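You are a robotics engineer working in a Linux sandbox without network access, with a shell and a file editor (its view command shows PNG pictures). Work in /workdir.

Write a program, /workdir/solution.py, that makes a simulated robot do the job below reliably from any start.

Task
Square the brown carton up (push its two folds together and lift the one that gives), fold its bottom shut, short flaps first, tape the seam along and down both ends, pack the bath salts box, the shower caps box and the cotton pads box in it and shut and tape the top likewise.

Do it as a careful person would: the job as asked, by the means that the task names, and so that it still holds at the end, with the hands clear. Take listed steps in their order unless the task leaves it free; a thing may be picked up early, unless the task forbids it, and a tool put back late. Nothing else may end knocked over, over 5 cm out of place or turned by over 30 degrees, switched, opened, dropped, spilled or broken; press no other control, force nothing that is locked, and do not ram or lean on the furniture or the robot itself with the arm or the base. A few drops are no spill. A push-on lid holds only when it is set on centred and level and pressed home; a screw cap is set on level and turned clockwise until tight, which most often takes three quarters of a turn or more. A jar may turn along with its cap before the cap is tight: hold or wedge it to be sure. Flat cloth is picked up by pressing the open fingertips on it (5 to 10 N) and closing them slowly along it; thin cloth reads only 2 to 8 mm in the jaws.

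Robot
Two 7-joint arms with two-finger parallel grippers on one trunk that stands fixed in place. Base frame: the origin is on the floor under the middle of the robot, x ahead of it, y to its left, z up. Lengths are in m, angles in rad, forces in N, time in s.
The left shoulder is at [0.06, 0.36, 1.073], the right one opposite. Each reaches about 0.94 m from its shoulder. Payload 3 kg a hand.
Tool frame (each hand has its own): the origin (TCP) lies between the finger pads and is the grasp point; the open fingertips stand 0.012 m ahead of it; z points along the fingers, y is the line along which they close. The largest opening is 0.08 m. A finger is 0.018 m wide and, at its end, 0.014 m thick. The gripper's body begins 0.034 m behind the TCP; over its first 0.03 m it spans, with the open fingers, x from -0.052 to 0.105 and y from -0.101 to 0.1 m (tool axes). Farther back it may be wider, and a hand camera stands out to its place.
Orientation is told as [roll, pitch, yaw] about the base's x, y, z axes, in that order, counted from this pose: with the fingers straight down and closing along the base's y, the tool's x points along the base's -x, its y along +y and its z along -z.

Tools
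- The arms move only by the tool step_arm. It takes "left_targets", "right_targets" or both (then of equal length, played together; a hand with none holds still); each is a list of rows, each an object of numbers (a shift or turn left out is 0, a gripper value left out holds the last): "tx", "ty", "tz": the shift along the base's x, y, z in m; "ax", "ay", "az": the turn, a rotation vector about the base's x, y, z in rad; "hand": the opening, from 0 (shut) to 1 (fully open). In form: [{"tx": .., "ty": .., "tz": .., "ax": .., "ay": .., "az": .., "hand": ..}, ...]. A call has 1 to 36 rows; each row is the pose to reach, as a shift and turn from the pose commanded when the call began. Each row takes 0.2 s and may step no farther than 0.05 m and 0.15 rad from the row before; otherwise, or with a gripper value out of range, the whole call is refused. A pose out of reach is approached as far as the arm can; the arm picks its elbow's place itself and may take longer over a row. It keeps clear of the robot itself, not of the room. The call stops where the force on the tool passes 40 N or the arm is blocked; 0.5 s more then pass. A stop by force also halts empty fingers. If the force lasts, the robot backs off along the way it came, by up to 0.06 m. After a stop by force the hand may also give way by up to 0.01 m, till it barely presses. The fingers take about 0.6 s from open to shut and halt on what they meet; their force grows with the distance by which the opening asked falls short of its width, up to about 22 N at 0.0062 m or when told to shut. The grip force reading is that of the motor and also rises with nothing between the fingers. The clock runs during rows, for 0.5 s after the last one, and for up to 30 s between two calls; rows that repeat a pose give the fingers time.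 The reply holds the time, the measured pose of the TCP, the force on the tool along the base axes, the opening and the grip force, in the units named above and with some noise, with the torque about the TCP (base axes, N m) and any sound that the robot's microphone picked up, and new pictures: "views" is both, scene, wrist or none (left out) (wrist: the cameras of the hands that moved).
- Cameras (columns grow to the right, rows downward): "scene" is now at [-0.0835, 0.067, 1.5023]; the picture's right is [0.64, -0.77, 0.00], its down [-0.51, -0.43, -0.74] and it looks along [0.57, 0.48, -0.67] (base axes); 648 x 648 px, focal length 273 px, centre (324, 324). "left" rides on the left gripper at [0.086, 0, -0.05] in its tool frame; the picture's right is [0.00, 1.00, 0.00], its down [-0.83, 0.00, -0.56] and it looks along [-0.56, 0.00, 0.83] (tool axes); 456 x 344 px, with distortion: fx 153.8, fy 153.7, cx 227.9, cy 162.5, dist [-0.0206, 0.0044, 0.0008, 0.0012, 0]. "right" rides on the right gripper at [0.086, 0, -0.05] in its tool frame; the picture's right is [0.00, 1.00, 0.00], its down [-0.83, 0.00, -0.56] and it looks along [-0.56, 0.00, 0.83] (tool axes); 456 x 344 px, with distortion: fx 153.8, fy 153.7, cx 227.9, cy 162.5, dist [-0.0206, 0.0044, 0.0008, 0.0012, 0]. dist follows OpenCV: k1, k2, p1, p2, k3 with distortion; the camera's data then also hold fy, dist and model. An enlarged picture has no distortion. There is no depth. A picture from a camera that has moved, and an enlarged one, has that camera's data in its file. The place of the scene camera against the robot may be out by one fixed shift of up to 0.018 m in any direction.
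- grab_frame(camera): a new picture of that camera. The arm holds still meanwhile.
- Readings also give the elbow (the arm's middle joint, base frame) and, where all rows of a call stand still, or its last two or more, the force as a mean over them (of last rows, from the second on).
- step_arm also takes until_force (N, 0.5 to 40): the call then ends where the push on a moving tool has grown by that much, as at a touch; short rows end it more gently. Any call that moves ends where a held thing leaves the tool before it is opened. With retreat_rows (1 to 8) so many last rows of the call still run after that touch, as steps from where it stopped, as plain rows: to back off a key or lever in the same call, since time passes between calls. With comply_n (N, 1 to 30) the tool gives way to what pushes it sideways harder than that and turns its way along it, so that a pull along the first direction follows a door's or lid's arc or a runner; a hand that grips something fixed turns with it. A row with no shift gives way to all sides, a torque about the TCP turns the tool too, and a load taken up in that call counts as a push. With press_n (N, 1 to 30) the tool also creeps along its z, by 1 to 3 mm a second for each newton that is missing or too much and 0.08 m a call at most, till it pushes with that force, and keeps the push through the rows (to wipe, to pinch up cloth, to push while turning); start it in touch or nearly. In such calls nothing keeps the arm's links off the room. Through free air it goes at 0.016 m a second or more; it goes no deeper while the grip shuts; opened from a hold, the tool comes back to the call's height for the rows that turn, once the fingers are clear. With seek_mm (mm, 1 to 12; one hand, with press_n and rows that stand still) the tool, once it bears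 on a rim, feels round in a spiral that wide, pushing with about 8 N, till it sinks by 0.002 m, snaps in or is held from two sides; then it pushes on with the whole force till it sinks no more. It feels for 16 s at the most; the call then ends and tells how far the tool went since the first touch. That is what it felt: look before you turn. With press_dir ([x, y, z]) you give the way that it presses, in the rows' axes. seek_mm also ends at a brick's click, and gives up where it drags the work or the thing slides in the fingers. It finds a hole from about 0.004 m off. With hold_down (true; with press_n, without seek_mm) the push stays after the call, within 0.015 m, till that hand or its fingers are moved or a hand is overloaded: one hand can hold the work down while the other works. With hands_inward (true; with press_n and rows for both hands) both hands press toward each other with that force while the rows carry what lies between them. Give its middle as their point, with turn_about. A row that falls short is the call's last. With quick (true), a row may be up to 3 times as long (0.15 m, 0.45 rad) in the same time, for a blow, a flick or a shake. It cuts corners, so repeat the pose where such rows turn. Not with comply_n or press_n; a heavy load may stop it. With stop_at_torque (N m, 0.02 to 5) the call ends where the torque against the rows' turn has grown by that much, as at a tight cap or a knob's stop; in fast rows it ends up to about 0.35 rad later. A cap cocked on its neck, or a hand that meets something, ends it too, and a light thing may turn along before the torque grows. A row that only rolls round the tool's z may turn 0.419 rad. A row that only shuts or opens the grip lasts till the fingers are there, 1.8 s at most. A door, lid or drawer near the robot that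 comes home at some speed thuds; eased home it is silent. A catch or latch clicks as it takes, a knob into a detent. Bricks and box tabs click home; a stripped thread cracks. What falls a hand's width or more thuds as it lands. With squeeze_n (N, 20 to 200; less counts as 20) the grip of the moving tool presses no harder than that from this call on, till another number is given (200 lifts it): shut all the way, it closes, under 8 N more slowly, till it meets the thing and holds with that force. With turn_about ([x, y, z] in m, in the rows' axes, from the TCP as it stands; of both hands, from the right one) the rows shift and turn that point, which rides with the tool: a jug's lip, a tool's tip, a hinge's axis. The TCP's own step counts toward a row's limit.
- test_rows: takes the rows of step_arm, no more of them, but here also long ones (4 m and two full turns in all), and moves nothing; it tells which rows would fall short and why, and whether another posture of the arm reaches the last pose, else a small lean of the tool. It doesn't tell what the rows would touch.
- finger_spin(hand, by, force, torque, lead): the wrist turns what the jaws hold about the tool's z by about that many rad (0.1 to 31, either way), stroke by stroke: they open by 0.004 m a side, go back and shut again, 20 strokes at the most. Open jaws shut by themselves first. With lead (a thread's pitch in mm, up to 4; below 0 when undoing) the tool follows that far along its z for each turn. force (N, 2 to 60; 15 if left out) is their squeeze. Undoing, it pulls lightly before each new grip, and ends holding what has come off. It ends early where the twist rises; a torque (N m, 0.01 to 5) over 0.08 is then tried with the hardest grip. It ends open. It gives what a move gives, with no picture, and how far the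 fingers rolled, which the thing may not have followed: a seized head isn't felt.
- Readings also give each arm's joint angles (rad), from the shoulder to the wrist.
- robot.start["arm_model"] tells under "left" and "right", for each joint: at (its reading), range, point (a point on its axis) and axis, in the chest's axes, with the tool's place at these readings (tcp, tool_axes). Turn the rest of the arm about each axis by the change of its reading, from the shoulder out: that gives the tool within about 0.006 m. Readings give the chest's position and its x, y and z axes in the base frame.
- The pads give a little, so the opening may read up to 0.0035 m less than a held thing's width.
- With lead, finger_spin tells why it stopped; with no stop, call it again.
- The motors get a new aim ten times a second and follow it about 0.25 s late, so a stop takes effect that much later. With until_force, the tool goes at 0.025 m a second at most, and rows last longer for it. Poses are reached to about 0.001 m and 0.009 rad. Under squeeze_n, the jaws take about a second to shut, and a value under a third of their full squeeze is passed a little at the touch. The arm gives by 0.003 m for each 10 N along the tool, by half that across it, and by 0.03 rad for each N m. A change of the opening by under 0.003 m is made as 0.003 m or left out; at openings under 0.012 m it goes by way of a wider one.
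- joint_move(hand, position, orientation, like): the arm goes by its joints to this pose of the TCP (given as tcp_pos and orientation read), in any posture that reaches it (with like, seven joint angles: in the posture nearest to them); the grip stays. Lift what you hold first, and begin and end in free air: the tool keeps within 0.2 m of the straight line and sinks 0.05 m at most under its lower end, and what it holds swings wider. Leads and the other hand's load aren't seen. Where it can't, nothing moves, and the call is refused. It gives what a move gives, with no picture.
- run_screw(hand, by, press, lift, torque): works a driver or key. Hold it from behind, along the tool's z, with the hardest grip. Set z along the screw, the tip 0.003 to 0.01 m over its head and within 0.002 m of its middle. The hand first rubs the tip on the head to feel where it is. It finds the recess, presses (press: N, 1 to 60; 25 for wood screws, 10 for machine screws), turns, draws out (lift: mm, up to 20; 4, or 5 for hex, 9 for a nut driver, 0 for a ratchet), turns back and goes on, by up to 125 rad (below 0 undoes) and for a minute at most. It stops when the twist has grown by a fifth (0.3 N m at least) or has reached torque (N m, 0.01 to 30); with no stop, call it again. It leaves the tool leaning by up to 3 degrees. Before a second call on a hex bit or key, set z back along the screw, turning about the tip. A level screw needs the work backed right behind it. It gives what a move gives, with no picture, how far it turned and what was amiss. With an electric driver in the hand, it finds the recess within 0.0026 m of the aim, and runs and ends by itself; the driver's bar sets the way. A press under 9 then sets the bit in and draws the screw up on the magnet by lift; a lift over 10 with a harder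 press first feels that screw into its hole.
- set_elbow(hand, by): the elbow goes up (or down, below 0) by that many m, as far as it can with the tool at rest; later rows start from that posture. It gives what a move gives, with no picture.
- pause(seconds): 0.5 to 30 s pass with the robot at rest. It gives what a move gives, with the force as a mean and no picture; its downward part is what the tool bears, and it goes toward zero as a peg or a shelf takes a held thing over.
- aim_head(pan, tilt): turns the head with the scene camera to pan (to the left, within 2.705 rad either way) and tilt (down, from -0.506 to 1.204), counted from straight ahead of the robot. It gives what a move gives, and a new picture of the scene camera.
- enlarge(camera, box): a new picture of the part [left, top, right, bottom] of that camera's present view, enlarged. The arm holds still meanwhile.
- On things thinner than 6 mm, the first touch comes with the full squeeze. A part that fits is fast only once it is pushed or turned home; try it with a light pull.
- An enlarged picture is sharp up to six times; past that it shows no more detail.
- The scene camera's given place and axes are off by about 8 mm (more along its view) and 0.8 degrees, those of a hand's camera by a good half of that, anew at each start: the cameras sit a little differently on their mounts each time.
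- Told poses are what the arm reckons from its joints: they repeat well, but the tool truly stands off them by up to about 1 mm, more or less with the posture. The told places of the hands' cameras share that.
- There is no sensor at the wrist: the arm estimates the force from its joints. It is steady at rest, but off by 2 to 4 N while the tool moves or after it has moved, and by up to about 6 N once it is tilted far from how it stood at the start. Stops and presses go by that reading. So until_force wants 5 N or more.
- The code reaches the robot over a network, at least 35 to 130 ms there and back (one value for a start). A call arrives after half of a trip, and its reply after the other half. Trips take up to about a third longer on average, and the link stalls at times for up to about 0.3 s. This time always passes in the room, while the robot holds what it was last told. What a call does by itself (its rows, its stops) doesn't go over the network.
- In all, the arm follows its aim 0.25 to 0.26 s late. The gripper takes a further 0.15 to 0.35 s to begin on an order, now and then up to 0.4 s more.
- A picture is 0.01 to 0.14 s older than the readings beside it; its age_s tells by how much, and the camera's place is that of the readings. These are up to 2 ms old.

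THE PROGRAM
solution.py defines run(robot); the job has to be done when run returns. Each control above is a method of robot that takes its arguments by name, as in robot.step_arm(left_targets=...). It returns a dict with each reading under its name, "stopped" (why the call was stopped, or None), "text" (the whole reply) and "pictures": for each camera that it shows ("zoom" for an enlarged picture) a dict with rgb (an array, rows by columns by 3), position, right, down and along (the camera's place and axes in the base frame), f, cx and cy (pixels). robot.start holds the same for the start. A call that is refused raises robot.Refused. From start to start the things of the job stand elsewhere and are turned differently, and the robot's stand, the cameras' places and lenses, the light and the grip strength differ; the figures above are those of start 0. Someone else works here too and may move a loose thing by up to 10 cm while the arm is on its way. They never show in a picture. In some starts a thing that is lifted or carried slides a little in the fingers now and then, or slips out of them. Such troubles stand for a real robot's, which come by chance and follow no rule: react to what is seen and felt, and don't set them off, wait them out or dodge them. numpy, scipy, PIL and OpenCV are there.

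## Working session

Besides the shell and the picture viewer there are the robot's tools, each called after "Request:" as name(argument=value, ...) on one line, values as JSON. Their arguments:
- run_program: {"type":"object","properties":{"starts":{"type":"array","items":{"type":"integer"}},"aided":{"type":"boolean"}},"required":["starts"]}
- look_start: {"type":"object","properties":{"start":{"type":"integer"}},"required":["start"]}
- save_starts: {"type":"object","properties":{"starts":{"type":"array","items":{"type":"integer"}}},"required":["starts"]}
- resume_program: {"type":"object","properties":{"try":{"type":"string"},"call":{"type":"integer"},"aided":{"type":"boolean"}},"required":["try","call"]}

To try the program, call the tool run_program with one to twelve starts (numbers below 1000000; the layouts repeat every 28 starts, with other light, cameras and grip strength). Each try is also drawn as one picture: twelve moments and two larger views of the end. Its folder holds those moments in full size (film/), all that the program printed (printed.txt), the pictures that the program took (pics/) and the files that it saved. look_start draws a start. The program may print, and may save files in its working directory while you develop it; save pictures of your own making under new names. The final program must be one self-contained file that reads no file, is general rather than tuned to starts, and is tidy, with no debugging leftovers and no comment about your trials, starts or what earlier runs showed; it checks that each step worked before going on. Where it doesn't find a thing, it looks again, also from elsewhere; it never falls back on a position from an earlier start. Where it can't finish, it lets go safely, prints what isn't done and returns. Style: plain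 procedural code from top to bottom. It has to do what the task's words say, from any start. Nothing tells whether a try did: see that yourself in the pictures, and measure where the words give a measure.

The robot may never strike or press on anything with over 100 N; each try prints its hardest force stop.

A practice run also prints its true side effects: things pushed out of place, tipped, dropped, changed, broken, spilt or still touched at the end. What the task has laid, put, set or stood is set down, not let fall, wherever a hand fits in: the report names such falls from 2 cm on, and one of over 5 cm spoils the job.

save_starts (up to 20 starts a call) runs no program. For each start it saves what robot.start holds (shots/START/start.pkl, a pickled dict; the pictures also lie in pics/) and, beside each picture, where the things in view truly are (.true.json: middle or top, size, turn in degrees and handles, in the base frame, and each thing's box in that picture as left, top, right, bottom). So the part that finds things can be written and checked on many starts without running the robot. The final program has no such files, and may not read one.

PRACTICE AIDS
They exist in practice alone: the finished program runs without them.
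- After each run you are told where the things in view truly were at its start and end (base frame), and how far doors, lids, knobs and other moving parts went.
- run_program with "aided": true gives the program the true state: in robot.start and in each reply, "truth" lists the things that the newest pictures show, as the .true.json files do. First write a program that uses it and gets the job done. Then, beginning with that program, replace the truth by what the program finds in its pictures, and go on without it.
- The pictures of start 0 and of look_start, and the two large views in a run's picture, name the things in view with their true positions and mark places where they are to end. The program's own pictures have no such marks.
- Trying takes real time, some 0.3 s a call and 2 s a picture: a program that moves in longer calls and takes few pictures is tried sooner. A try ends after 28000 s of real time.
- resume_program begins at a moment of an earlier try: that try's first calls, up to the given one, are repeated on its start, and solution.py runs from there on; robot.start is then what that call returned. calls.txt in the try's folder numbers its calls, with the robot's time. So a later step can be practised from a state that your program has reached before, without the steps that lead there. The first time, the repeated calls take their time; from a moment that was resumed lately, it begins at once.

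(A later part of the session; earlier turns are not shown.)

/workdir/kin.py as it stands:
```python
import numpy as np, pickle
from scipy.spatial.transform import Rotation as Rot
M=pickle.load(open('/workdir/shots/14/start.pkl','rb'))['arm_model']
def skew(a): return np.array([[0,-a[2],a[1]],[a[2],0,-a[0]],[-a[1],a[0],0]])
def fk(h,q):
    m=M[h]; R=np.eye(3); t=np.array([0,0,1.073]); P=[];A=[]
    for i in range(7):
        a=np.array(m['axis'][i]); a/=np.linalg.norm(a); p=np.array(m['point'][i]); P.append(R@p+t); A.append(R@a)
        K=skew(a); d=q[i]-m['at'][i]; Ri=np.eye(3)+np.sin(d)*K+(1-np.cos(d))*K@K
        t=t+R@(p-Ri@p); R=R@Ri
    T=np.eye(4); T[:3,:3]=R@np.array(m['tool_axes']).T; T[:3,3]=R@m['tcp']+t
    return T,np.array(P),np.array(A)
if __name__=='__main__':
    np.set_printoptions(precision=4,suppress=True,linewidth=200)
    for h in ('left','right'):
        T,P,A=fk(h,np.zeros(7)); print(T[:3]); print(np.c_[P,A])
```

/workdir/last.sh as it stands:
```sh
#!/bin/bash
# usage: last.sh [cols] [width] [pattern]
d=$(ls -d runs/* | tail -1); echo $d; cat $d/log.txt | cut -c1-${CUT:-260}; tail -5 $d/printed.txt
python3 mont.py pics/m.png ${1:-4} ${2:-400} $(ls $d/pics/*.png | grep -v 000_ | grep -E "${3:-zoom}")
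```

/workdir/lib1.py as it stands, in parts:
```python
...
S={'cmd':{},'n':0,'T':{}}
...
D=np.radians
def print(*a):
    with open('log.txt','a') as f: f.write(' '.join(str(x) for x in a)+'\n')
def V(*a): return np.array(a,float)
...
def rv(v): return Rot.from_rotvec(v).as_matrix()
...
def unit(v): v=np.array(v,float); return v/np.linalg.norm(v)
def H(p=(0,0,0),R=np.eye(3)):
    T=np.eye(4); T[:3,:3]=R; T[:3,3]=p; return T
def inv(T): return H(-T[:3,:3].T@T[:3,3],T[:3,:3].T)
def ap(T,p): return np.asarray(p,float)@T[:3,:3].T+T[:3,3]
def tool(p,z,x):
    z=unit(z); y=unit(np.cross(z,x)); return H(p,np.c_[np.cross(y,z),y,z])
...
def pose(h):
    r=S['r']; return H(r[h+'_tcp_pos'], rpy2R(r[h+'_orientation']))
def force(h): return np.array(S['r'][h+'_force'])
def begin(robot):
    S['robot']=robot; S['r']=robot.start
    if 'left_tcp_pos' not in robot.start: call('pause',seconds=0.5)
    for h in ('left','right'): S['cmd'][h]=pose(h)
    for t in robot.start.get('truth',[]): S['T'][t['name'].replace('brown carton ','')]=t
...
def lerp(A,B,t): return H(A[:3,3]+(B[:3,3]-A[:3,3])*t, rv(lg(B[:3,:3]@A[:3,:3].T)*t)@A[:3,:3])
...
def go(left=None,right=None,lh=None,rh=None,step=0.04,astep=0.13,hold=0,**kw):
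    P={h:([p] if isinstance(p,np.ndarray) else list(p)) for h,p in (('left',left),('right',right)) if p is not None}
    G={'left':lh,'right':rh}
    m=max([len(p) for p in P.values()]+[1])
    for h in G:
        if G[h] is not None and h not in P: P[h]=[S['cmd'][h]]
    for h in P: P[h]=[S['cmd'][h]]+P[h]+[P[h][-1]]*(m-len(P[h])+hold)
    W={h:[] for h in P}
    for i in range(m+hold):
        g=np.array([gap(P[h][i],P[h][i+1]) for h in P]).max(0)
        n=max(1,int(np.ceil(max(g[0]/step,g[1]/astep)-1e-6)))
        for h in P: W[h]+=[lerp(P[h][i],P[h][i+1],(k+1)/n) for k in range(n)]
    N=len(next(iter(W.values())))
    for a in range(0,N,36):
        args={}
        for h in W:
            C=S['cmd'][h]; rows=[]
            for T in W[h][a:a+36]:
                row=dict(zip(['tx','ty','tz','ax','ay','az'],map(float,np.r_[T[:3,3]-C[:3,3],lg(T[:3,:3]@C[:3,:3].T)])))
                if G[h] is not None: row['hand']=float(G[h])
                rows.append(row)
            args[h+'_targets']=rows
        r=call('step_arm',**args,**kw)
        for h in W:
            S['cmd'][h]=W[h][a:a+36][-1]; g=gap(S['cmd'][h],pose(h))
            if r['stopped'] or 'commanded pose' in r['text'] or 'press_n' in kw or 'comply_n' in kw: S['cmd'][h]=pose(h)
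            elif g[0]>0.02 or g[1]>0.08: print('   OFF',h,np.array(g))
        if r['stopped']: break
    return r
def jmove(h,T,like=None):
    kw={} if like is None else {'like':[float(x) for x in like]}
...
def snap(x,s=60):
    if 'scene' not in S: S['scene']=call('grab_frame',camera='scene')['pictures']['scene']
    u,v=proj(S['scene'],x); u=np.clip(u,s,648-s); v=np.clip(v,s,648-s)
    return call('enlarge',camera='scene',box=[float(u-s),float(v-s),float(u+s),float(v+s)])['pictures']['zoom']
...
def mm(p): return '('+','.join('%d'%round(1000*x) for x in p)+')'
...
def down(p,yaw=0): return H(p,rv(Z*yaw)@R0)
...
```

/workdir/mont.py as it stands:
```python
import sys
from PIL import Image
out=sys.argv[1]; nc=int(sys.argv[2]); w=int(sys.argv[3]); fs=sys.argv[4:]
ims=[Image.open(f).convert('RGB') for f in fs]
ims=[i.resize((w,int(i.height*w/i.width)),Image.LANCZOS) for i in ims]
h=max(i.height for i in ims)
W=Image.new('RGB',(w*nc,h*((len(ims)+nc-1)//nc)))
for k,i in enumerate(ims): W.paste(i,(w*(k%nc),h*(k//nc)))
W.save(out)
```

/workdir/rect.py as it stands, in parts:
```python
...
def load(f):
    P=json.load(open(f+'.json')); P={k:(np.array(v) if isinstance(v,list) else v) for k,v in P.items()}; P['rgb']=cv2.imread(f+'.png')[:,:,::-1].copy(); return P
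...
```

```bash
cd /workdir && python3 -c "
import json
for t in json.load(open('shots/14/pics/000_scene.true.json'))['things']: print(t)
"; ls runs/01[456]*/pics | grep png | tr '\n' ' '; cat runs/013_start14/log.txt | cut -c1-200 | tail -22
```

```text
{'name': 'brown carton', 'centre': [0.659, -0.011, 0.733], 'size': [0.21, 0.096, 0.004], 'yaw': -91.0, 'tilt': 0, 'foot_top_z': [0.731, 0.735]}
{'name': 'bath salts box', 'centre': [0.495, 0.181, 0.756], 'size': [0.085, 0.05, 0.05], 'yaw': -110.0, 'tilt': 0, 'foot_top_z': [0.731, 0.781], 'box': [223, 383, 261, 415]}
{'name': 'brown carton inside', 'top': [0.617, -0.01, 0.805], 'size': [0.198, 0.128], 'yaw': -91.0}
{'name': 'shower caps box', 'centre': [0.786, 0.263, 0.747], 'size': [0.09, 0.052, 0.032], 'yaw': 165.0, 'tilt': 0, 'foot_top_z': [0.731, 0.763], 'box': [216, 320, 243, 345]}
{'name': 'cotton pads box', 'centre': [0.651, 0.192, 0.758], 'size': [0.08, 0.054, 0.054], 'yaw': 157.0, 'tilt': 0, 'foot_top_z': [0.731, 0.785], 'box': [230, 341, 260, 374]}
{'name': 'brown carton back bottom flap', 'centre': [0.574, -0.15, 0.742], 'handles': [[0.546, -0.184, 0.742]], 'moves': 'turns', 'axis': [-0.01, -1.0, 0.0], 'pivot': [0.609, -0.15, 0.742], 'now': 0.0, 'shut_open': [90.0, 0.0], 'box': [322, 365, 392, 386]}
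{'name': 'brown carton back wall', 'centre': [0.658, -0.151, 0.742], 'moves': 'turns', 'axis': [-1.0, 0.01, 0.0], 'pivot': [0.657, -0.256, 0.74], 'now': 178.0, 'shut_open': [90.0, 0.0], 'box': [320, 344, 388, 368]}
{'name': 'brown carton back top flap', 'centre': [0.741, -0.152, 0.742], 'handles': [[0.769, -0.152, 0.742]], 'moves': 'turns', 'axis': [0.01, 1.0, 0.0], 'pivot': [0.706, -0.151, 0.742], 'now': 0.0, 'shut_open': [90.0, 0.0], 'box': [320, 330, 381, 346]}
{'name': 'brown carton front bottom flap', 'centre': [0.575, -0.01, 0.733], 'handles': [[0.548, 0.024, 0.733]], 'moves': 'turns', 'axis': [0.01, 1.0, 0.0], 'pivot': [0.611, -0.01, 0.733], 'now': 0.0, 'shut_open': [90.0, 0.0], 'box': [276, 369, 345, 390]}
{'name': 'brown carton left bottom flap', 'centre': [0.579, 0.025, 0.739], 'handles': [[0.552, 0.003, 0.74]], 'moves': 'turns', 'axis': [-0.01, -1.0, 0.03], 'pivot': [0.615, 0.025, 0.739], 'now': 0.0, 'shut_open': [90.0, 0.0], 'box': [276, 367, 322, 388]}
{'name': 'brown carton left wall', 'centre': [0.659, 0.024, 0.739], 'moves': 'turns', 'axis': [-1.0, 0.01, 0.0], 'pivot': [0.659, -0.046, 0.74], 'now': 2.0, 'shut_open': [90.0, 0.0], 'box': [276, 346, 321, 370]}
{'name': 'brown carton front top flap', 'centre': [0.743, -0.012, 0.733], 'handles': [[0.77, -0.012, 0.733]], 'moves': 'turns', 'axis': [-0.01, -1.0, 0.0], 'pivot': [0.707, -0.011, 0.733], 'now': 0.0, 'shut_open': [90.0, 0.0]}
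{'name': 'brown carton left top flap', 'centre': [0.739, 0.024, 0.739], 'handles': [[0.766, 0.023, 0.739]], 'moves': 'turns', 'axis': [0.01, 1.0, -0.03], 'pivot': [0.703, 0.024, 0.739], 'now': 0.0, 'shut_open': [90.0, 0.0], 'box': [279, 332, 319, 349]}
{'name': 'red tape gun', 'centre': [0.761, -0.449, 0.76], 'size': [0.307, 0.125, 0.058], 'yaw': 25.0, 'tilt': 0, 'foot_top_z': [0.731, 0.789], 'handles': [[0.684, -0.505, 0.76]], 'box': [408, 304, 475, 357]}
064_zoom.png 065_scene.png 066_zoom.png 071_zoom.png 078_zoom.png 082_zoom.png 085_zoom.png 065_zoom.png 066_scene.png 068_scene.png 069_zoom.png 070_right.png 074_right.png 075_zoom.png 065_zoom.png 066_scene.png 067_zoom.png 069_zoom.png 072_zoom.png 080_zoom.png 087_zoom.png 3 up C(-2,2,1) y-90 t0 | w84.9 b:0,0,0,0 t:0,-,0,0 | L(-363,0,208) f(0,-1,0) o32 R(49,0,173) f(-3,0,1) o32
4 up C(-2,2,1) y-90 t0 | w83.6 b:0,0,0,0 t:0,-,0,0 | L(-363,0,208) f(0,-1,0) o32 R(74,1,189) f(-2,0,0) o32
5 up C(-2,2,1) y-90 t0 | w83.6 b:0,0,0,0 t:0,-,0,0 | L(-363,0,208) f(0,-1,0) o32 R(99,1,203) f(-1,0,0) o32
7 free C(-2,2,1) y-90 t0 | w83.6 b:0,0,0,0 t:0,0,0?,0 | L(-363,0,208) f(0,-1,0) o32 R(251,0,249) f(0,0,1) o32
8 wait C(-2,2,1) y-90 t0 | w83.6 b:0,0,0,0 t:0,0,0?,0 | L(-362,0,208) f(0,-1,1) o32 R(252,0,249) f(1,0,0) o32
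```

View /workdir/pics/m2.png

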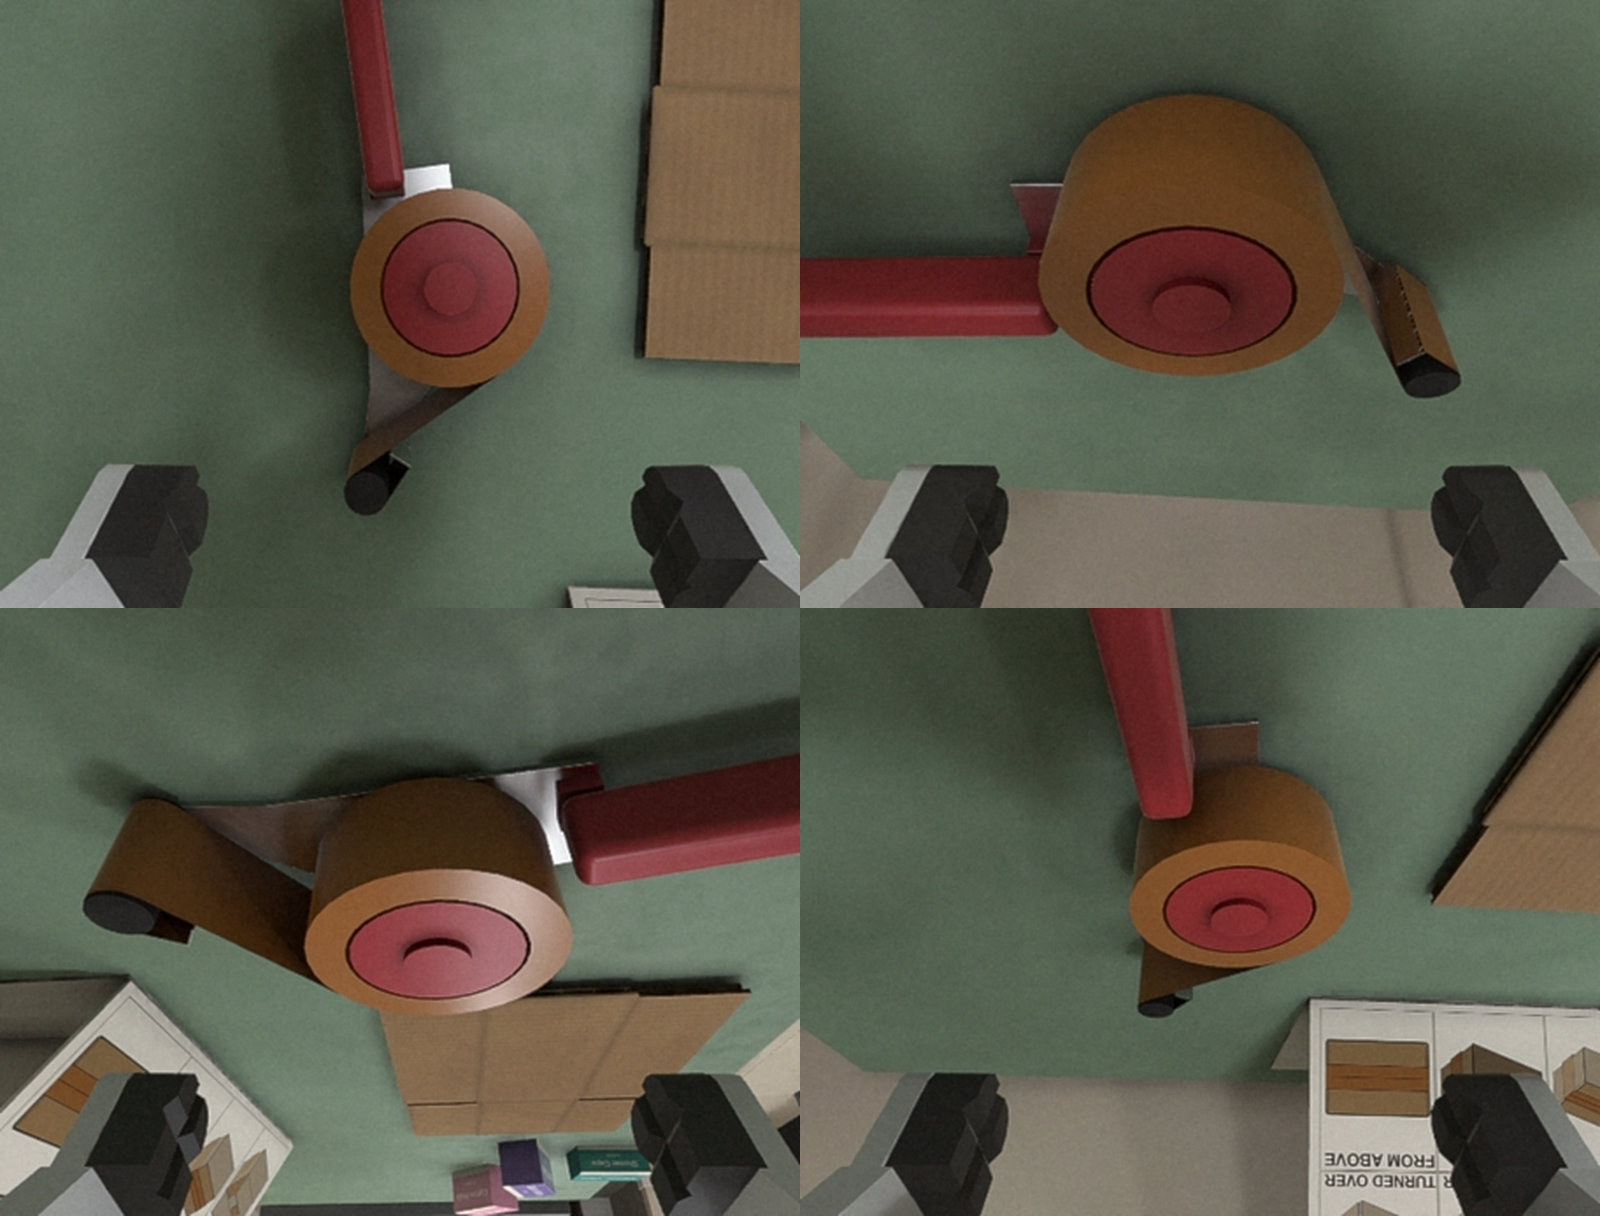

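```bash
cd /workdir
cat > ik.py <<'E'
import numpy as np
from kin import fk,M
from scipy.spatial.transform import Rotation as Rot
np.set_printoptions(precision=2,suppress=True,linewidth=200)
def ik(h,T,q=None,it=150):
    rg=np.array(M[h]['range']); mid=rg.mean(1); half=(rg[:,1]-rg[:,0])/2
    q=np.array(M[h]['at'] if q is None else q,float)
    for k in range(it):
        C,P,A=fk(h,q); e=np.r_[T[:3,3]-C[:3,3],0.3*Rot.from_matrix(T[:3,:3]@C[:3,:3].T).as_rotvec()]
        J=np.r_[np.cross(A,C[:3,3]-P).T,0.3*A.T]
        Ji=J.T@np.linalg.inv(J@J.T+1e-4*np.eye(6))
        m=half-abs(q-mid); g=-np.sign(q-mid)*np.clip(0.7-m,0,1)
        dq=Ji@e+(np.eye(7)-Ji@J)@g*(0.2 if k<it-10 else 0)
        dq*=min(1,0.2/max(abs(dq).max(),1e-9)); q=np.clip(q+dq,rg[:,0],rg[:,1])
    return q,np.linalg.norm(e),(half-abs(q-mid)).min(),P
def path(h,Ts,q=None,tag=''):
    for i,T in enumerate(Ts):
        q,e,m,P=ik(h,T,q,it=150 if i==0 else 60)
        print(tag,h[0],i,'q',q,'err %.3f margin %.2f'%(e,m),'elbow',P[3],'wrist',P[5])
    return q
E
cat > /tmp/t.py <<'E'
import sys; sys.path.insert(0,'/workdir')
import builtins
from lib1 import *
print=builtins.print
from ik import *
import ik as _k
zt=.731
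B0=H([.661,-.009,zt+.074],rv(Z*D(-90)))   # lying: X right, Y away, Z up
for lean in (20,35):
  g=tool([-.107,-.07,.045],[0,np.sin(D(lean)),-np.cos(D(lean))],[0,-1,0])
  Ts=[]
  for t in np.linspace(0,1,4):
    B=H(V(.661,-.009,zt+.074)*(1-t)+V(.6,-.05,zt+.119)*t,rv(Z*D(-90+90*t))@rv(X*D(-90*t)))
    Ts.append(B@g)
  path('left',Ts,tag='tip%d'%lean)
# gun vertical: travel +x or -x ; tool z = -gun z
for trav in (1,-1):
  for camnose in (1,-1):
    Ts=[]
    for s,phi in ((-.12,0),(0,20),(.12,50)):
        t=X*trav; gx=-Z*np.cos(D(phi))-t*np.sin(D(phi)); gy=-t*np.cos(D(phi))+Z*np.sin(D(phi)); gz=np.cross(gx,gy)
        G=H(V(.6,-.05,zt+.17)+t*s,np.c_[gx,gy,gz])@H(-V(.1435,-.0545,0))
        Ts.append(G@tool([-.035,-.016,0],-Z,X*camnose))
    print('trav',trav,'cam at nose',camnose,'toolz',Ts[0][:3,2],[T[:3,3] for T in Ts]); path('right',Ts)
E
python3 /tmp/t.py
```

```text
tip20 l 0 q [ 0.48  0.42 -0.06  2.24 -0.61  0.21  1.01] err 0.000 margin 0.78 elbow [0.24 0.27 1.33] wrist [0.48 0.17 1.03]
tip20 l 1 q [0.26 0.39 0.28 2.03 0.06 0.82 1.  ] err 0.000 margin 1.01 elbow [0.24 0.29 1.33] wrist [0.51 0.11 1.11]
tip20 l 2 q [0.07 0.39 0.42 2.06 0.71 0.91 1.01] err 0.000 margin 0.97 elbow [0.25 0.31 1.34] wrist [0.51 0.14 1.11]
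tip20 l 3 q [-0.13  0.36  0.63  2.32  1.71  0.86  0.52] err 0.000 margin 0.72 elbow [0.24 0.33 1.35] wrist [0.45 0.16 1.06]
tip35 l 0 q [ 0.37  0.43  0.02  2.16 -1.68  0.23  2.01] err 0.000 margin 0.07 elbow [0.25 0.28 1.33] wrist [0.5  0.18 1.04]
tip35 l 1 q [ 0.16  0.37  0.41  2.12 -0.36  0.67  1.35] err 0.000 margin 0.73 elbow [0.24 0.3  1.34] wrist [0.48 0.11 1.1 ]
tip35 l 2 q [-0.06  0.37  0.62  2.11  0.33  0.75  1.33] err 0.000 margin 0.75 elbow [0.24 0.32 1.34] wrist [0.49 0.12 1.11]
tip35 l 3 q [-0.41  0.43  1.03  2.31  1.41  0.46  0.78] err 0.000 margin 0.72 elbow [0.24 0.36 1.34] wrist [0.43 0.13 1.09]
trav 1 cam at nose 1 toolz [ 0. -1.  0.] [array([ 0.44, -0.05,  1.08]), array([ 0.62, -0.05,  1.08]), array([ 0.83, -0.05,  1.05])]
 r 0 q [ 1.95  1.31 -1.42  1.66 -0.19  1.9   1.75] err 0.000 margin 0.32 elbow [ 0.02 -0.04  1.14] wrist [0.35 0.16 1.1 ]
 r 1 q [ 1.18  1.21 -0.88  0.86 -0.6   2.09  1.48] err 0.000 margin 0.51 elbow [ 0.24 -0.09  1.13] wrist [0.54 0.16 1.1 ]
 r 2 q [ 0.95  1.56 -1.4   0.54 -0.09  1.89  0.78] err 0.124 margin 0.17 elbow [ 0.33 -0.18  1.06] wrist [0.63 0.08 1.04]
trav 1 cam at nose -1 toolz [ 0. -1.  0.] [array([ 0.44, -0.05,  1.08]), array([ 0.62, -0.05,  1.08]), array([ 0.83, -0.05,  1.05])]
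 r 0 q [ 0.81  0.61  0.26  1.54 -0.92  2.44 -0.61] err 0.000 margin 0.69 elbow [ 0.22 -0.17  1.29] wrist [0.39 0.16 1.15]
 r 1 q [ 0.77  1.08  0.11  0.79 -1.36  2.38 -1.49] err 0.000 margin 0.65 elbow [ 0.28 -0.13  1.15] wrist [0.54 0.16 1.12]
 r 2 q [ 0.81  1.42 -0.65  0.39 -0.77  2.   -2.25] err 0.125 margin 0.28 elbow [ 0.31 -0.15  1.09] wrist [0.62 0.09 1.06]
trav -1 cam at nose 1 toolz [0. 1. 0.] [array([ 0.76, -0.05,  1.08]), array([ 0.58, -0.05,  1.08]), array([ 0.37, -0.05,  1.05])]
 r 0 q [ 0.05  0.7   0.16  1.45  1.58  1.37 -2.15] err 0.000 margin 1.03 elbow [ 0.32 -0.33  1.26] wrist [ 0.68 -0.26  1.13]
 r 1 q [ 0.02  0.2   0.22  2.18  1.71  1.38 -2.75] err 0.000 margin 0.85 elbow [ 0.2  -0.34  1.37] wrist [ 0.52 -0.26  1.15]
 r 2 q [-0.05 -0.26  0.42  2.82  1.93  1.47 -3.45] err 0.000 margin 0.20 elbow [ 0.05 -0.33  1.4 ] wrist [ 0.32 -0.26  1.12]
trav -1 cam at nose -1 toolz [0. 1. 0.] [array([ 0.76, -0.05,  1.08]), array([ 0.58, -0.05,  1.08]), array([ 0.37, -0.05,  1.05])]
 r 0 q [0.01 0.7  0.21 1.45 1.55 1.35 1.  ] err 0.000 margin 1.03 elbow [ 0.33 -0.34  1.26] wrist [ 0.68 -0.26  1.13]
 r 1 q [-0.03  0.2   0.27  2.18  1.7   1.37  0.4 ] err 0.000 margin 0.85 elbow [ 0.2  -0.34  1.37] wrist [ 0.52 -0.26  1.15]
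 r 2 q [ 0.07 -0.25  0.3   2.81  1.92  1.44 -0.31] err 0.000 margin 0.22 elbow [ 0.06 -0.34  1.4 ] wrist [ 0.32 -0.26  1.12]
```

```bash
cd /workdir && cat >> lib1.py <<'E'
def bframe():
    T=S['T']; f=V(*T['brown carton']['centre']); b=V(*T['back wall']['centre'])
    x=V(*T['back bottom flap']['axis']); y=-V(*T['back wall']['axis']); x=unit(x); z=unit(np.cross(x,y))
    return H((f+b)/2,np.c_[x,np.cross(z,x),z])
def sw(tag='',F=np.eye(4)):
    T=S['T']; B=inv(F)@bframe()
    def a(n): t=T.get(n); return '-' if t is None else '%d'%t['now']+('' if t.get('n')==S['n'] else '?')
    ang='w%.1f'%T.get('back wall',{}).get('now',-1)+' b:'+','.join(a(n+' bottom flap') for n in ('left','right','front','back'))+' t:'+','.join(a(n+' top flap') for n in ('left','right','front','back'))
    hs=' '.join('%s%s f%s o%d'%(h[0].upper(),mm(ap(inv(F),pose(h)[:3,3])),mm(force(h)@F[:3,:3]/1000),1000*S['r'][h+'_opening']) for h in ('left','right'))
    print('%d %s B%s y%d t%d|%s|%s'%(S['n'],tag,mm(B[:3,3]),np.degrees(np.arctan2(B[1,0],B[0,0])),np.degrees(np.arccos(min(1,abs(B[2,1])))),ang,hs))
def tipd(W,x,y,z,yaw): return W@down(V(x,y,z+0.012),D(yaw))
E
cat lib1.py > solution.py; cat >> solution.py <<'E'
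def run(robot):
    begin(robot); zt=.731
    snap([.66,0,.85],90); sw('start')
    B0=bframe(); print(B0)
    lw=S['T']['left bottom flap']; ax=unit(lw['axis']); ax*=np.sign(ax[2]); print(lw)
    Fl=H(lw['pivot'],np.c_[np.cross(B0[:3,1],ax),B0[:3,1],ax])
    lean=20
    g=Fl@tool([0,-.028,.05],[0,np.sin(D(lean)),-np.cos(D(lean))],[0,-1,0])
    go([H(Z*.03)@g@H(-Z*.08),g@H(-Z*.06),g],down([.45,-.4,1.05]),lh=0.6,hold=1); sw('at'); snap([.66,0,.85],90)
    go(lh=0); sw('grip')
    rel=inv(B0)@g
    B1=H([.64,-.02,zt+.119],rv(X*D(-90)))
    P=[H(Z*.01)@B0]
    for t in np.linspace(0,1,7)[1:]:
        B=lerp(B0,B1,t); B[2,3]=zt+.015+np.abs(B[2,:3])@V(.115,.119,.074); P.append(B)
    go([B@rel for B in P],step=.02,astep=.08,hold=1); sw('turned'); snap([.66,0,.85],90)
    go(B1@rel,step=.005,hold=1); sw('down')
    go(lh=0.5); sw('open')
    go([B1@rel@H(-Z*.08),H([0,.1,.15])@B1@rel@H(-Z*.08)]); sw('clear'); snap([.66,0,.85],90)
    B=bframe(); W=H([B[0,3],B[1,3],zt],rv(Z*np.arctan2(B[1,0],B[0,0]))); Hs=.163
    go(tipd(W,.19,0.1,Hs+.16,-90),tipd(W,-.19,-0.1,Hs+.16,90),lh=1,rh=1)
    def both(x,z,**k): return go(tipd(W,x,0,Hs+z,-90),tipd(W,-x,0,Hs+z,90),**k)
    both(.19,.12); both(.19,.05); sw('ready',W); snap([.66,0,.85],90)
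    for x,z in ((.15,.05),(.125,.045),(.122,.02),(.122,.002)):
        both(x,z,step=.01,hold=1); sw('fold',W)
    snap([.66,0,.85],90)
    for z in (.002,-.01,-.022,-.035):
        both(.122,z,step=.01,hold=1); sw('z%d'%(z*1000),W)
        both(.122,.09,step=.02,hold=2); sw('rest',W)
    snap([.66,0,.85],90)
E
```

```text
(no output)
```

Request:
resume_program(try="013_start14", call=48, aided=true)

```text
start 14: the program ran to its end; ended at 128 s after 29 calls; force stops 1, the hardest at 40 N; side effects: none; picture: runs/017_start14/film.png
truly, at the start (base frame, m): brown carton middle [0.659, -0.011, 0.733], turned -91.0 degrees; bath salts box middle [0.495, 0.181, 0.756], turned -110.0 degrees; brown carton inside top [0.617, -0.01, 0.805], turned -91.0 degrees; shower caps box middle [0.786, 0.263, 0.747], turned 165.0 degrees; cotton pads box middle [0.651, 0.192, 0.758], turned 157.0 degrees; brown carton back bottom flap middle [0.574, -0.15, 0.742], turned to 0.0 degrees (shut 90.0, open 0.0); brown carton back wall middle [0.658, -0.151, 0.742], turned to 178.0 degrees (shut 90.0, open 0.0); brown carton back top flap middle [0.741, -0.152, 0.742], turned to 0.0 degrees (shut 90.0, open 0.0); brown carton front bottom flap middle [0.575, -0.01, 0.733], turned to 0.0 degrees (shut 90.0, open 0.0); brown carton left bottom flap middle [0.579, 0.025, 0.739], turned to 0.0 degrees (shut 90.0, open 0.0); brown carton left wall middle [0.659, 0.024, 0.739], turned to 2.0 degrees (shut 90.0, open 0.0); brown carton front top flap middle [0.743, -0.012, 0.733], turned to 0.0 degrees (shut 90.0, open 0.0); brown carton left top flap middle [0.739, 0.024, 0.739], turned to 0.0 degrees (shut 90.0, open 0.0); red tape gun middle [0.761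, -0.449, 0.76], turned 25.0 degrees
truly, at the end (base frame, m): brown carton middle [0.614, -0.084, 0.85], turned -28.0 degrees; bath salts box middle [0.498, 0.521, 0.756], turned 180.0 degrees; brown carton inside top [0.648, -0.021, 0.892], turned -28.0 degrees; shower caps box middle [0.699, 0.52, 0.747], turned -180.0 degrees; cotton pads box middle [0.601, 0.52, 0.758], turned -180.0 degrees; brown carton back bottom flap middle [0.687, 0.02, 0.93], turned to 27.6 degrees (shut 90.0, open 0.0); brown carton front bottom flap middle [0.614, -0.084, 0.934], turned to 1.3 degrees (shut 90.0, open 0.0); brown carton right bottom flap middle [0.749, -0.076, 0.93], turned to -1.4 degrees (shut 90.0, open 0.0); brown carton back wall middle [0.695, 0.034, 0.85], turned to 96.4 degrees (shut 90.0, open 0.0); brown carton left bottom flap middle [0.56, 0.026, 0.93], turned to -0.5 degrees (shut 90.0, open 0.0); brown carton right wall middle [0.749, -0.075, 0.85], turned to 83.6 degrees (shut 90.0, open 0.0); brown carton left wall middle [0.561, 0.026, 0.85], turned to 83.6 degrees (shut 90.0, open 0.0); brown carton back top flap middle [0.695, 0.034, 0.767], turned to 0.9 degrees (shut 90.0, open 0.0); brown carton front top flap middle [0.614, -0.084, 0.767], turned to 1.0 degrees (shut 90.0, open 0.0); brown carton right top flap middle [0.749, -0.076, 0.77], turned to -0.0 degrees (shut 90.0, open 0.0); brown carton left top flap middle [0.561, 0.026, 0.77], turned to 0.0 degrees (shut 90.0, open 0.0)
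truly, parts that move: brown carton back bottom flap turns from 90 (shut) to 0 (open) degrees: 0 at the start, 0 to 53.5 on the way, 27.6 at the end; brown carton back wall turns from 90 (shut) to 0 (open) degrees: 178 at the start, 93.6 to 178 on the way, 96.4 at the end; brown carton back top flap turns from 90 (shut) to 0 (open) degrees: 0 at the start, -0.3 to 3.7 on the way, 0.9 at the end; brown carton front bottom flap turns from 90 (shut) to 0 (open) degrees: 0 at the start, 0 to 1.4 on the way, 1.3 at the end; brown carton left bottom flap turns from 90 (shut) to 0 (open) degrees: 0 at the start, -0.5 to 1.3 on the way, -0.5 at the end; brown carton left wall turns from 90 (shut) to 0 (open) degrees: 2 at the start, 2 to 86.4 on the way, 83.6 at the end; brown carton front top flap turns from 90 (shut) to 0 (open) degrees: 0 at the start, 0 to 1.2 on the way, 1 at the end; brown carton left top flap turns from 90 (shut) to 0 (open) degrees: 0 at the start, 0 to 0 on the way, 0 at the end
```

```bash
cd /workdir && ./last.sh
```

```text
runs/017_start14
2 start B(661,-16,804) y-90 t90|w96.4 b:0,0,0,0 t:0,0,-,0|L(665,351,940) f(-1,0,1) o32 R(655,-263,981) f(0,0,0) o32
[[ 0.     1.     0.     0.661]
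 [-1.     0.     0.    -0.017]
 [ 0.    -0.     1.     0.804]
 [ 0.     0.     0.     1.   ]]
{'name': 'brown carton left bottom flap', 'centre': [0.581, 0.09, 0.805], 'handles': [[0.554, 0.087, 0.827]], 'moves': 'turns', 'axis': [0.0, -0.11, 0.99], 'pivot': [0.617, 0.09, 0.805], 'now': 0.0, 'shut_open': [90.0, 0.0], 'n': 2}
3 at B(669,-16,804) y-91 t90|w98.4 b:0,-6,1,53 t:0,0,-,0|L(589,81,862) f(-4,-2,16) o48 R(449,-400,1050) f(0,-1,0) o32
5 grip B(677,-15,804) y-90 t89|w96.7 b:1,-3,1,49 t:0,0,-,0|L(589,85,857) f(-2,0,9) o3 R(449,-400,1050) f(1,-1,0) o32
6 turned B(641,-28,850) y-2 t0|w93.6 b:0,-1,1,48 t:0,0,-,0|L(540,30,938) f(-1,0,3) o3 R(450,-400,1050) f(1,-1,0) o32
8 down B(641,-29,850) y-2 t0|w93.6 b:0,-1,1,53 t:0,0,0,0|L(540,29,933) f(-4,3,39) o3 R(449,-400,1050) f(1,-1,0) o32
9 open B(656,-33,850) y-2 t0|w96.3 b:0,-3,1,49 t:0,0,1,0|L(540,29,935) f(-3,3,7) o40 R(450,-400,1050) f(0,0,0) o32
10 clear B(654,-31,850) y-4 t0|w96.3 b:0,-1,1,27 t:0,0?,1?,0|L(547,205,1100) f(-2,1,1) o40 R(450,-400,1050) f(1,0,1) o32
   [12 step_arm] left hand out of reach, approached as far as the arm can: row 12 (row 12: the arm is stretched; short by 0.009 m and 0.07 rad)
   OFF left [0.178 1.623]
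   OFF right [0.142 0.749]
   OFF left [0.18  1.625]
   OFF right [0.142 0.751]
   OFF left [0.178 1.624]
   OFF right [0.142 0.749]
14 ready B(0,0,119) y0 t0|w96.3 b:0,-1,1,27 t:0,0,1,0|L(26,66,241) f(-1,0,0) o80 R(-184,-141,217) f(2,1,-1) o80
   OFF left [0.178 1.625]
   OFF right [0.142 0.751]
16 fold B(0,0,119) y0 t0|w96.3 b:0,-1,1,27 t:0,0,1,0|L(-14,66,241) f(0,1,1) o80 R(-144,-141,217) f(1,0,-1) o80
   OFF left [0.179 1.625]
   OFF right [0.142 0.751]
17 fold B(0,0,119) y0 t0|w96.3 b:0,-1,1,27 t:0,0,1,0|L(-40,66,236) f(-1,-1,0) o80 R(-119,-142,212) f(1,0,0) o80
   OFF left [0.178 1.625]
   OFF right [0.142 0.751]
18 fold B(0,0,119) y0 t0|w96.3 b:0,-1,1,27 t:0,0,1,0|L(-42,67,211) f(-1,-1,2) o80 R(-116,-141,187) f(1,0,-1) o80
   OFF left [0.178 1.625]
   OFF right [0.142 0.751]
19 fold B(0,2,119) y0 t0|w96.3 b:0,-1,1,27 t:0,0,1,0|L(-42,67,193) f(-1,-2,0) o80 R(-116,-141,169) f(2,1,0) o80
   OFF left [0.178 1.625]
   OFF right [0.142 0.751]
21 z2 B(0,2,119) y0 t0|w96.3 b:0,-1,1,27 t:0,0,1,0|L(-42,67,194) f(-1,-2,0) o80 R(-116,-141,169) f(2,1,0) o80
   OFF left [0.178 1.625]
   OFF right [0.141 0.751]
22 rest B(0,2,119) y0 t0|w96.3 b:0,-1,1,27 t:0,0,1,0|L(-43,66,282) f(-2,1,2) o80 R(-116,-141,257) f(1,0,-1) o80
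   OFF left [0.178 1.622]
   OFF right [0.142 0.751]
23 z-10 B(0,4,119) y0 t0|w96.3 b:0,-1,1,35 t:0,0,1,2|L(-42,65,183) f(-1,-1,5) o80 R(-116,-141,157) f(1,1,1) o80
   OFF left [0.179 1.625]
   OFF right [0.142 0.751]
24 rest B(0,4,119) y0 t0|w96.3 b:0,-1,1,27 t:0,0,1,1|L(-43,67,282) f(-2,-1,1) o80 R(-117,-141,257) f(1,0,0) o80
   OFF left [0.178 1.61 ]
   OFF right [0.142 0.751]
25 z-22 B(-1,10,119) y-2 t0|w95.9 b:0,-1,1,43 t:0,0,1,3|L(-42,65,176) f(-6,-2,17) o80 R(-116,-141,145) f(1,-1,0) o80
   OFF left [0.178 1.624]
   OFF right [0.142 0.751]
26 rest B(-2,2,119) y-2 t0|w96.0 b:0,-1,1,27 t:0,0,1,1|L(-43,66,281) f(-2,-1,2) o80 R(-116,-142,257) f(0,1,0) o80
   [27 step_arm] stopped in row 14 (left hand): passed its limit at 40 N
27 z-35 B(-2,10,119) y-5 t0|w95.3 b:0,-1,1,44 t:0,0,1,2|L(-40,64,174) f(-2,-1,7) o80 R(-116,-142,132) f(1,0,0) o80
   [28 step_arm] left hand out of reach, approached as far as the arm can: row 7 (row 7: the arm is stretched; short by 0.009 m and 0.052 rad)
   OFF left [0.101 0.808]
   OFF right [0.089 0.346]
28 rest B(0,6,119) y-24 t0|w96.4 b:0,-1,1,27 t:0,0,1,0|L(39,33,218) f(-1,1,0) o80 R(-119,-65,205) f(2,-1,0) o80
```

View /workdir/pics/m.png

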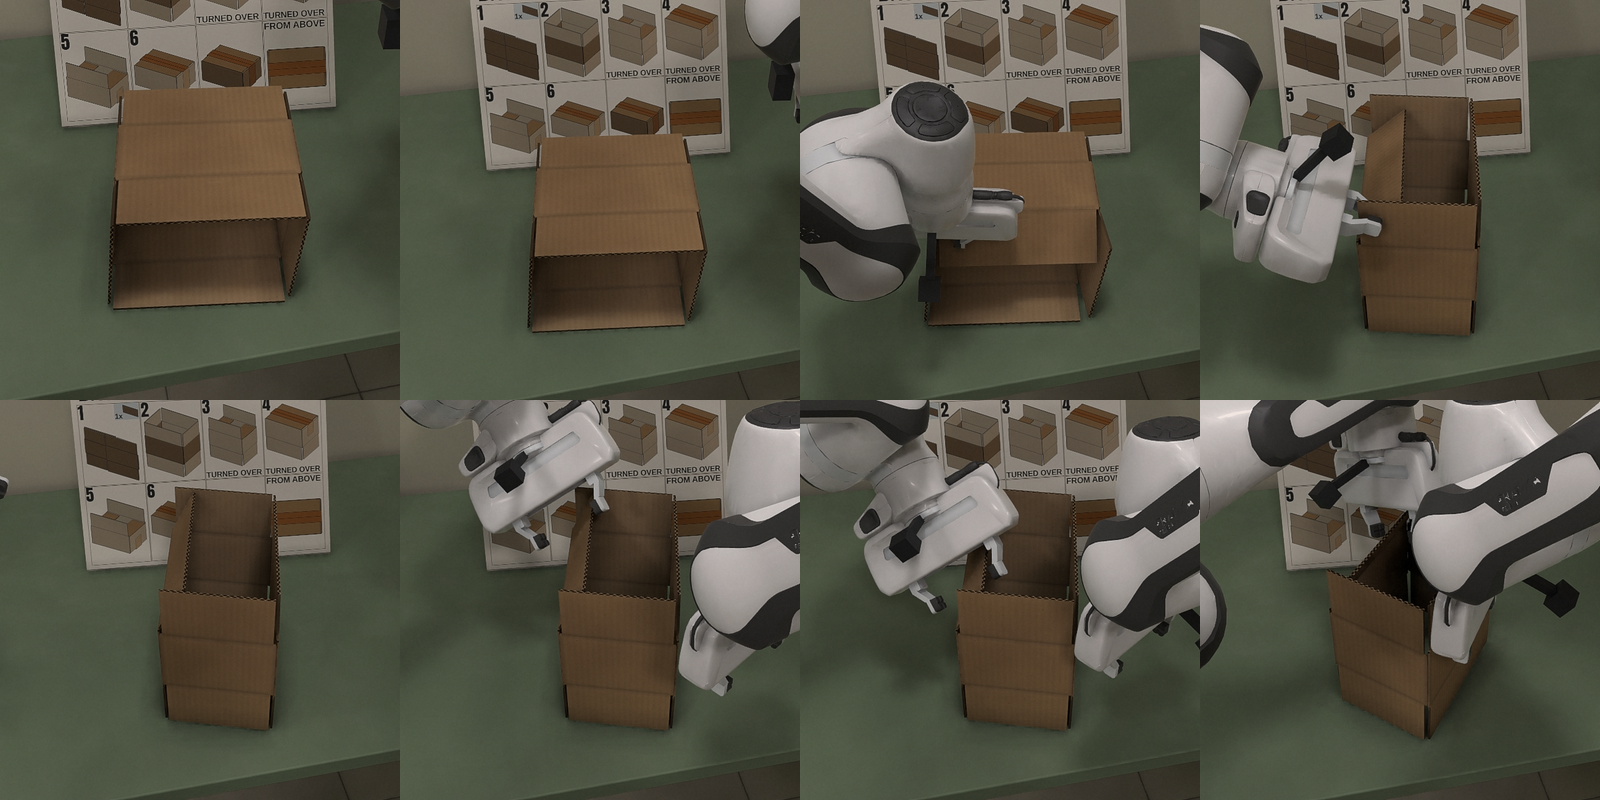

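```bash
cd /workdir && python3 - <<'E'
s=open('lib1.py').read()
s=s.replace("""        if r['stopped']: break
    return r
def jmove""","""        if 'out of reach' in r['text']: raise Halt(r['text'][:300])
        if r['stopped']:
            if 'until_force' not in kw and 'stop_at_torque' not in kw and not S.get('lax'): raise Halt(r['stopped'])
            break
    return r
class Halt(Exception): pass
def run(robot):
    begin(robot)
    try: main()
    except Halt as e:
        print('HALT',str(e)[:150]); sw('halt'); print(S['r']['left_joint angles'],S['r']['right_joint angles']); snap([.64,0,.9],130)
def jmove""")
open('lib1.py','w').write(s)
E
cat > /tmp/t.py <<'E'
import sys; sys.path.insert(0,'/workdir')
import builtins
from lib1 import *
print=builtins.print
from ik import *
zt=.731
def clamp(h,c,half,psi,lam):
    s=1 if h=='left' else -1
    R=rv(Y*D(psi))@tool([0,0,0],[0,-s,0],Z)[:3,:3]@rv(-Y*D(lam))
    return H(V(*c)+Y*s*half,R)@H(-Z*.012)
for h in ('left','right'):
    path(h,[clamp(h,[.62,0,zt+z],.109,psi,lam) for z,psi,lam in ((.119,-180,-15),(.17,-135,0),(.11,-90,0),(.12,-45,20),(.05,0,35),(.1,45,20))])
for ang in (-30,-60,-90):
    Ts=[]
    for s,phi in ((-.12,0),(0,20),(.12,50)):
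        t=rv(Z*D(ang))@-X; gx=-Z*np.cos(D(phi))-t*np.sin(D(phi)); gy=-t*np.cos(D(phi))+Z*np.sin(D(phi)); gz=np.cross(gx,gy)
        G=H(V(.64,-.05,zt+.11)+t*s,np.c_[gx,gy,gz])@H(-V(.1435,-.0545,0))
        Ts.append(G@tool([-.035,-.016,0],-Z,-X))
    path('right',Ts,tag=str(ang))
E
python3 /tmp/t.py
```

```text
 l 0 q [ 0.05  0.66  0.07  1.97  1.51  1.25 -2.61] err 0.000 margin 1.04 elbow [0.32 0.34 1.27] wrist [0.58 0.3  0.98]
 l 1 q [-0.04  0.66  0.12  1.97  1.58  1.49 -1.85] err 0.000 margin 1.06 elbow [0.32 0.36 1.27] wrist [0.58 0.33 0.98]
 l 2 q [-0.04  0.81  0.11  1.9   1.57  1.48 -1.13] err 0.000 margin 0.92 elbow [0.35 0.36 1.23] wrist [0.58 0.33 0.92]
 l 3 q [ 0.03  0.58  0.13  2.12  1.8   1.12 -0.39] err 0.000 margin 0.92 elbow [0.3  0.34 1.29] wrist [0.54 0.29 0.98]
 l 4 q [0.16 0.69 0.06 1.95 1.4  0.91 0.62] err 0.000 margin 1.03 elbow [0.32 0.31 1.26] wrist [0.57 0.25 0.97]
 l 5 q [0.05 0.81 0.04 1.76 1.28 1.43 1.4 ] err 0.000 margin 0.68 elbow [0.34 0.34 1.23] wrist [0.62 0.31 0.96]
 r 0 q [-0.01  0.66  0.14  1.97  1.48  1.22 -2.6 ] err 0.000 margin 1.04 elbow [ 0.32 -0.35  1.27] wrist [ 0.58 -0.3   0.98]
 r 1 q [-0.1   0.67  0.18  1.97  1.55  1.46 -1.85] err 0.000 margin 1.06 elbow [ 0.32 -0.37  1.27] wrist [ 0.58 -0.33  0.98]
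 r 2 q [-0.08  0.81  0.16  1.9   1.55  1.45 -1.13] err 0.000 margin 0.91 elbow [ 0.35 -0.37  1.23] wrist [ 0.58 -0.33  0.92]
 r 3 q [-0.02  0.59  0.19  2.12  1.78  1.1  -0.39] err 0.000 margin 0.92 elbow [ 0.3  -0.35  1.29] wrist [ 0.54 -0.29  0.98]
 r 4 q [0.12 0.7  0.11 1.95 1.37 0.89 0.62] err 0.000 margin 1.03 elbow [ 0.32 -0.32  1.26] wrist [ 0.57 -0.25  0.97]
 r 5 q [0.02 0.81 0.08 1.76 1.26 1.41 1.4 ] err 0.000 margin 0.68 elbow [ 0.35 -0.35  1.23] wrist [ 0.62 -0.31  0.96]
-30 r 0 q [-0.04  0.57  0.21  1.77  2.    1.04  0.65] err 0.000 margin 0.86 elbow [ 0.3  -0.35  1.29] wrist [ 0.63 -0.28  1.09]
-30 r 1 q [-0.01  0.26  0.38  2.24  2.32  1.03  0.04] err 0.000 margin 0.55 elbow [ 0.22 -0.33  1.36] wrist [ 0.49 -0.2   1.1 ]
-30 r 2 q [ 0.07  0.15  0.68  2.55  2.8   1.09 -0.81] err 0.000 margin 0.06 elbow [ 0.17 -0.3   1.38] wrist [ 0.33 -0.11  1.07]
-60 r 0 q [-0.32  0.34  0.52  2.15  2.69  0.87  0.13] err 0.000 margin 0.17 elbow [ 0.24 -0.38  1.35] wrist [ 0.53 -0.28  1.11]
-60 r 1 q [-0.57  0.48  1.1   2.27  2.86  0.91 -0.74] err 0.075 margin 0.00 elbow [ 0.25 -0.39  1.34] wrist [ 0.46 -0.16  1.1 ]
-60 r 2 q [-0.45  1.73  1.44  2.18  2.86  1.22 -2.44] err 0.026 margin 0.00 elbow [ 0.38 -0.42  1.01] wrist [ 0.39 -0.03  0.99]
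-90 r 0 q [-0.01  0.08  0.35  2.54  2.86  1.09 -0.21] err 0.220 margin 0.00 elbow [ 0.16 -0.33  1.38] wrist [ 0.41 -0.24  1.09]
-90 r 1 q [-0.7   1.73  1.5   2.27  2.86  1.56 -2.  ] err 0.044 margin 0.00 elbow [ 0.35 -0.5   1.02] wrist [ 0.43 -0.11  1.02]
-90 r 2 q [-0.05  1.73  1.55  1.68  2.86  1.63 -2.44] err 0.058 margin 0.00 elbow [ 0.38 -0.29  1.02] wrist [0.44 0.09 1.01]
```

```bash
cd /workdir && cat >> lib1.py <<'E'
def clamp(c,half,psi,lam=0,yaw=0):
    out=[]
    for s in (1,-1):
        R=rv(Y*D(psi))@tool([0,0,0],[0,-s,0],Z)[:3,:3]@rv(-Y*D(lam))
        out.append(H(c,rv(Z*yaw))@H(Y*s*half,R)@H(-Z*.012))
    return out
def both(P,**k): return go([p[0] for p in P],[p[1] for p in P],**k)
def wframe(zt,ref):
    B=bframe(); x=B[:3,0]*np.sign(B[:3,0]@ref); return H([B[0,3],B[1,3],zt],rv(Z*np.arctan2(x[1],x[0])))
def pic(s=90): snap([.64,0,.87],s)
E
cat lib1.py > solution.py; cat >> solution.py <<'E'
def main():
    zt=.731; pic()
    c=bframe()[:3,3]+Z*.034
    both([clamp(c+Z*.1,.25,-90),clamp(c,.14,-90)],lh=.45,rh=.45); sw('at')
    both([clamp(c,.102,-90)],step=.006,hold=1); sw('clamp'); pic()
    e=V(.62+.034,0,zt+.119)
    P=[clamp(c+Z*.015,.102,-90)]
    for t in np.linspace(0,1,7)[1:]:
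        p=c+(e-c)*t; a=t*np.pi/2; p[2]=zt+.015+.108*np.cos(a)+.119*np.sin(a); P.append(clamp(p,.102,-90+90*t))
    both(P,step=.02,astep=.1,hold=1); sw('turned'); pic()
    both([clamp(e,.102,0)],step=.006); sw('down')
    both([clamp(e,.12,0),clamp(e,.2,0)],step=.02); sw('free')
    W=wframe(zt,Y); Hs=.163
    def two(x,z): return tipd(W,x,0,Hs+z,-90),tipd(W,-x,0,Hs+z,-90)
    both([two(.26,.06),two(.18,.05)],lh=1,rh=1); sw('ready',W); pic()
    for x,z in ((.15,.05),(.125,.045),(.122,.02),(.122,.002)):
        both([two(x,z)],step=.01,hold=1); sw('fold',W)
    pic()
    for z in (.002,-.01,-.022,-.035):
        both([two(.122,z)],step=.01,hold=1); sw('z%d'%(z*1000),W)
        both([two(.122,.09)],step=.02,hold=2); sw('rest',W)
    pic()
E
```

```text
(no output)
```

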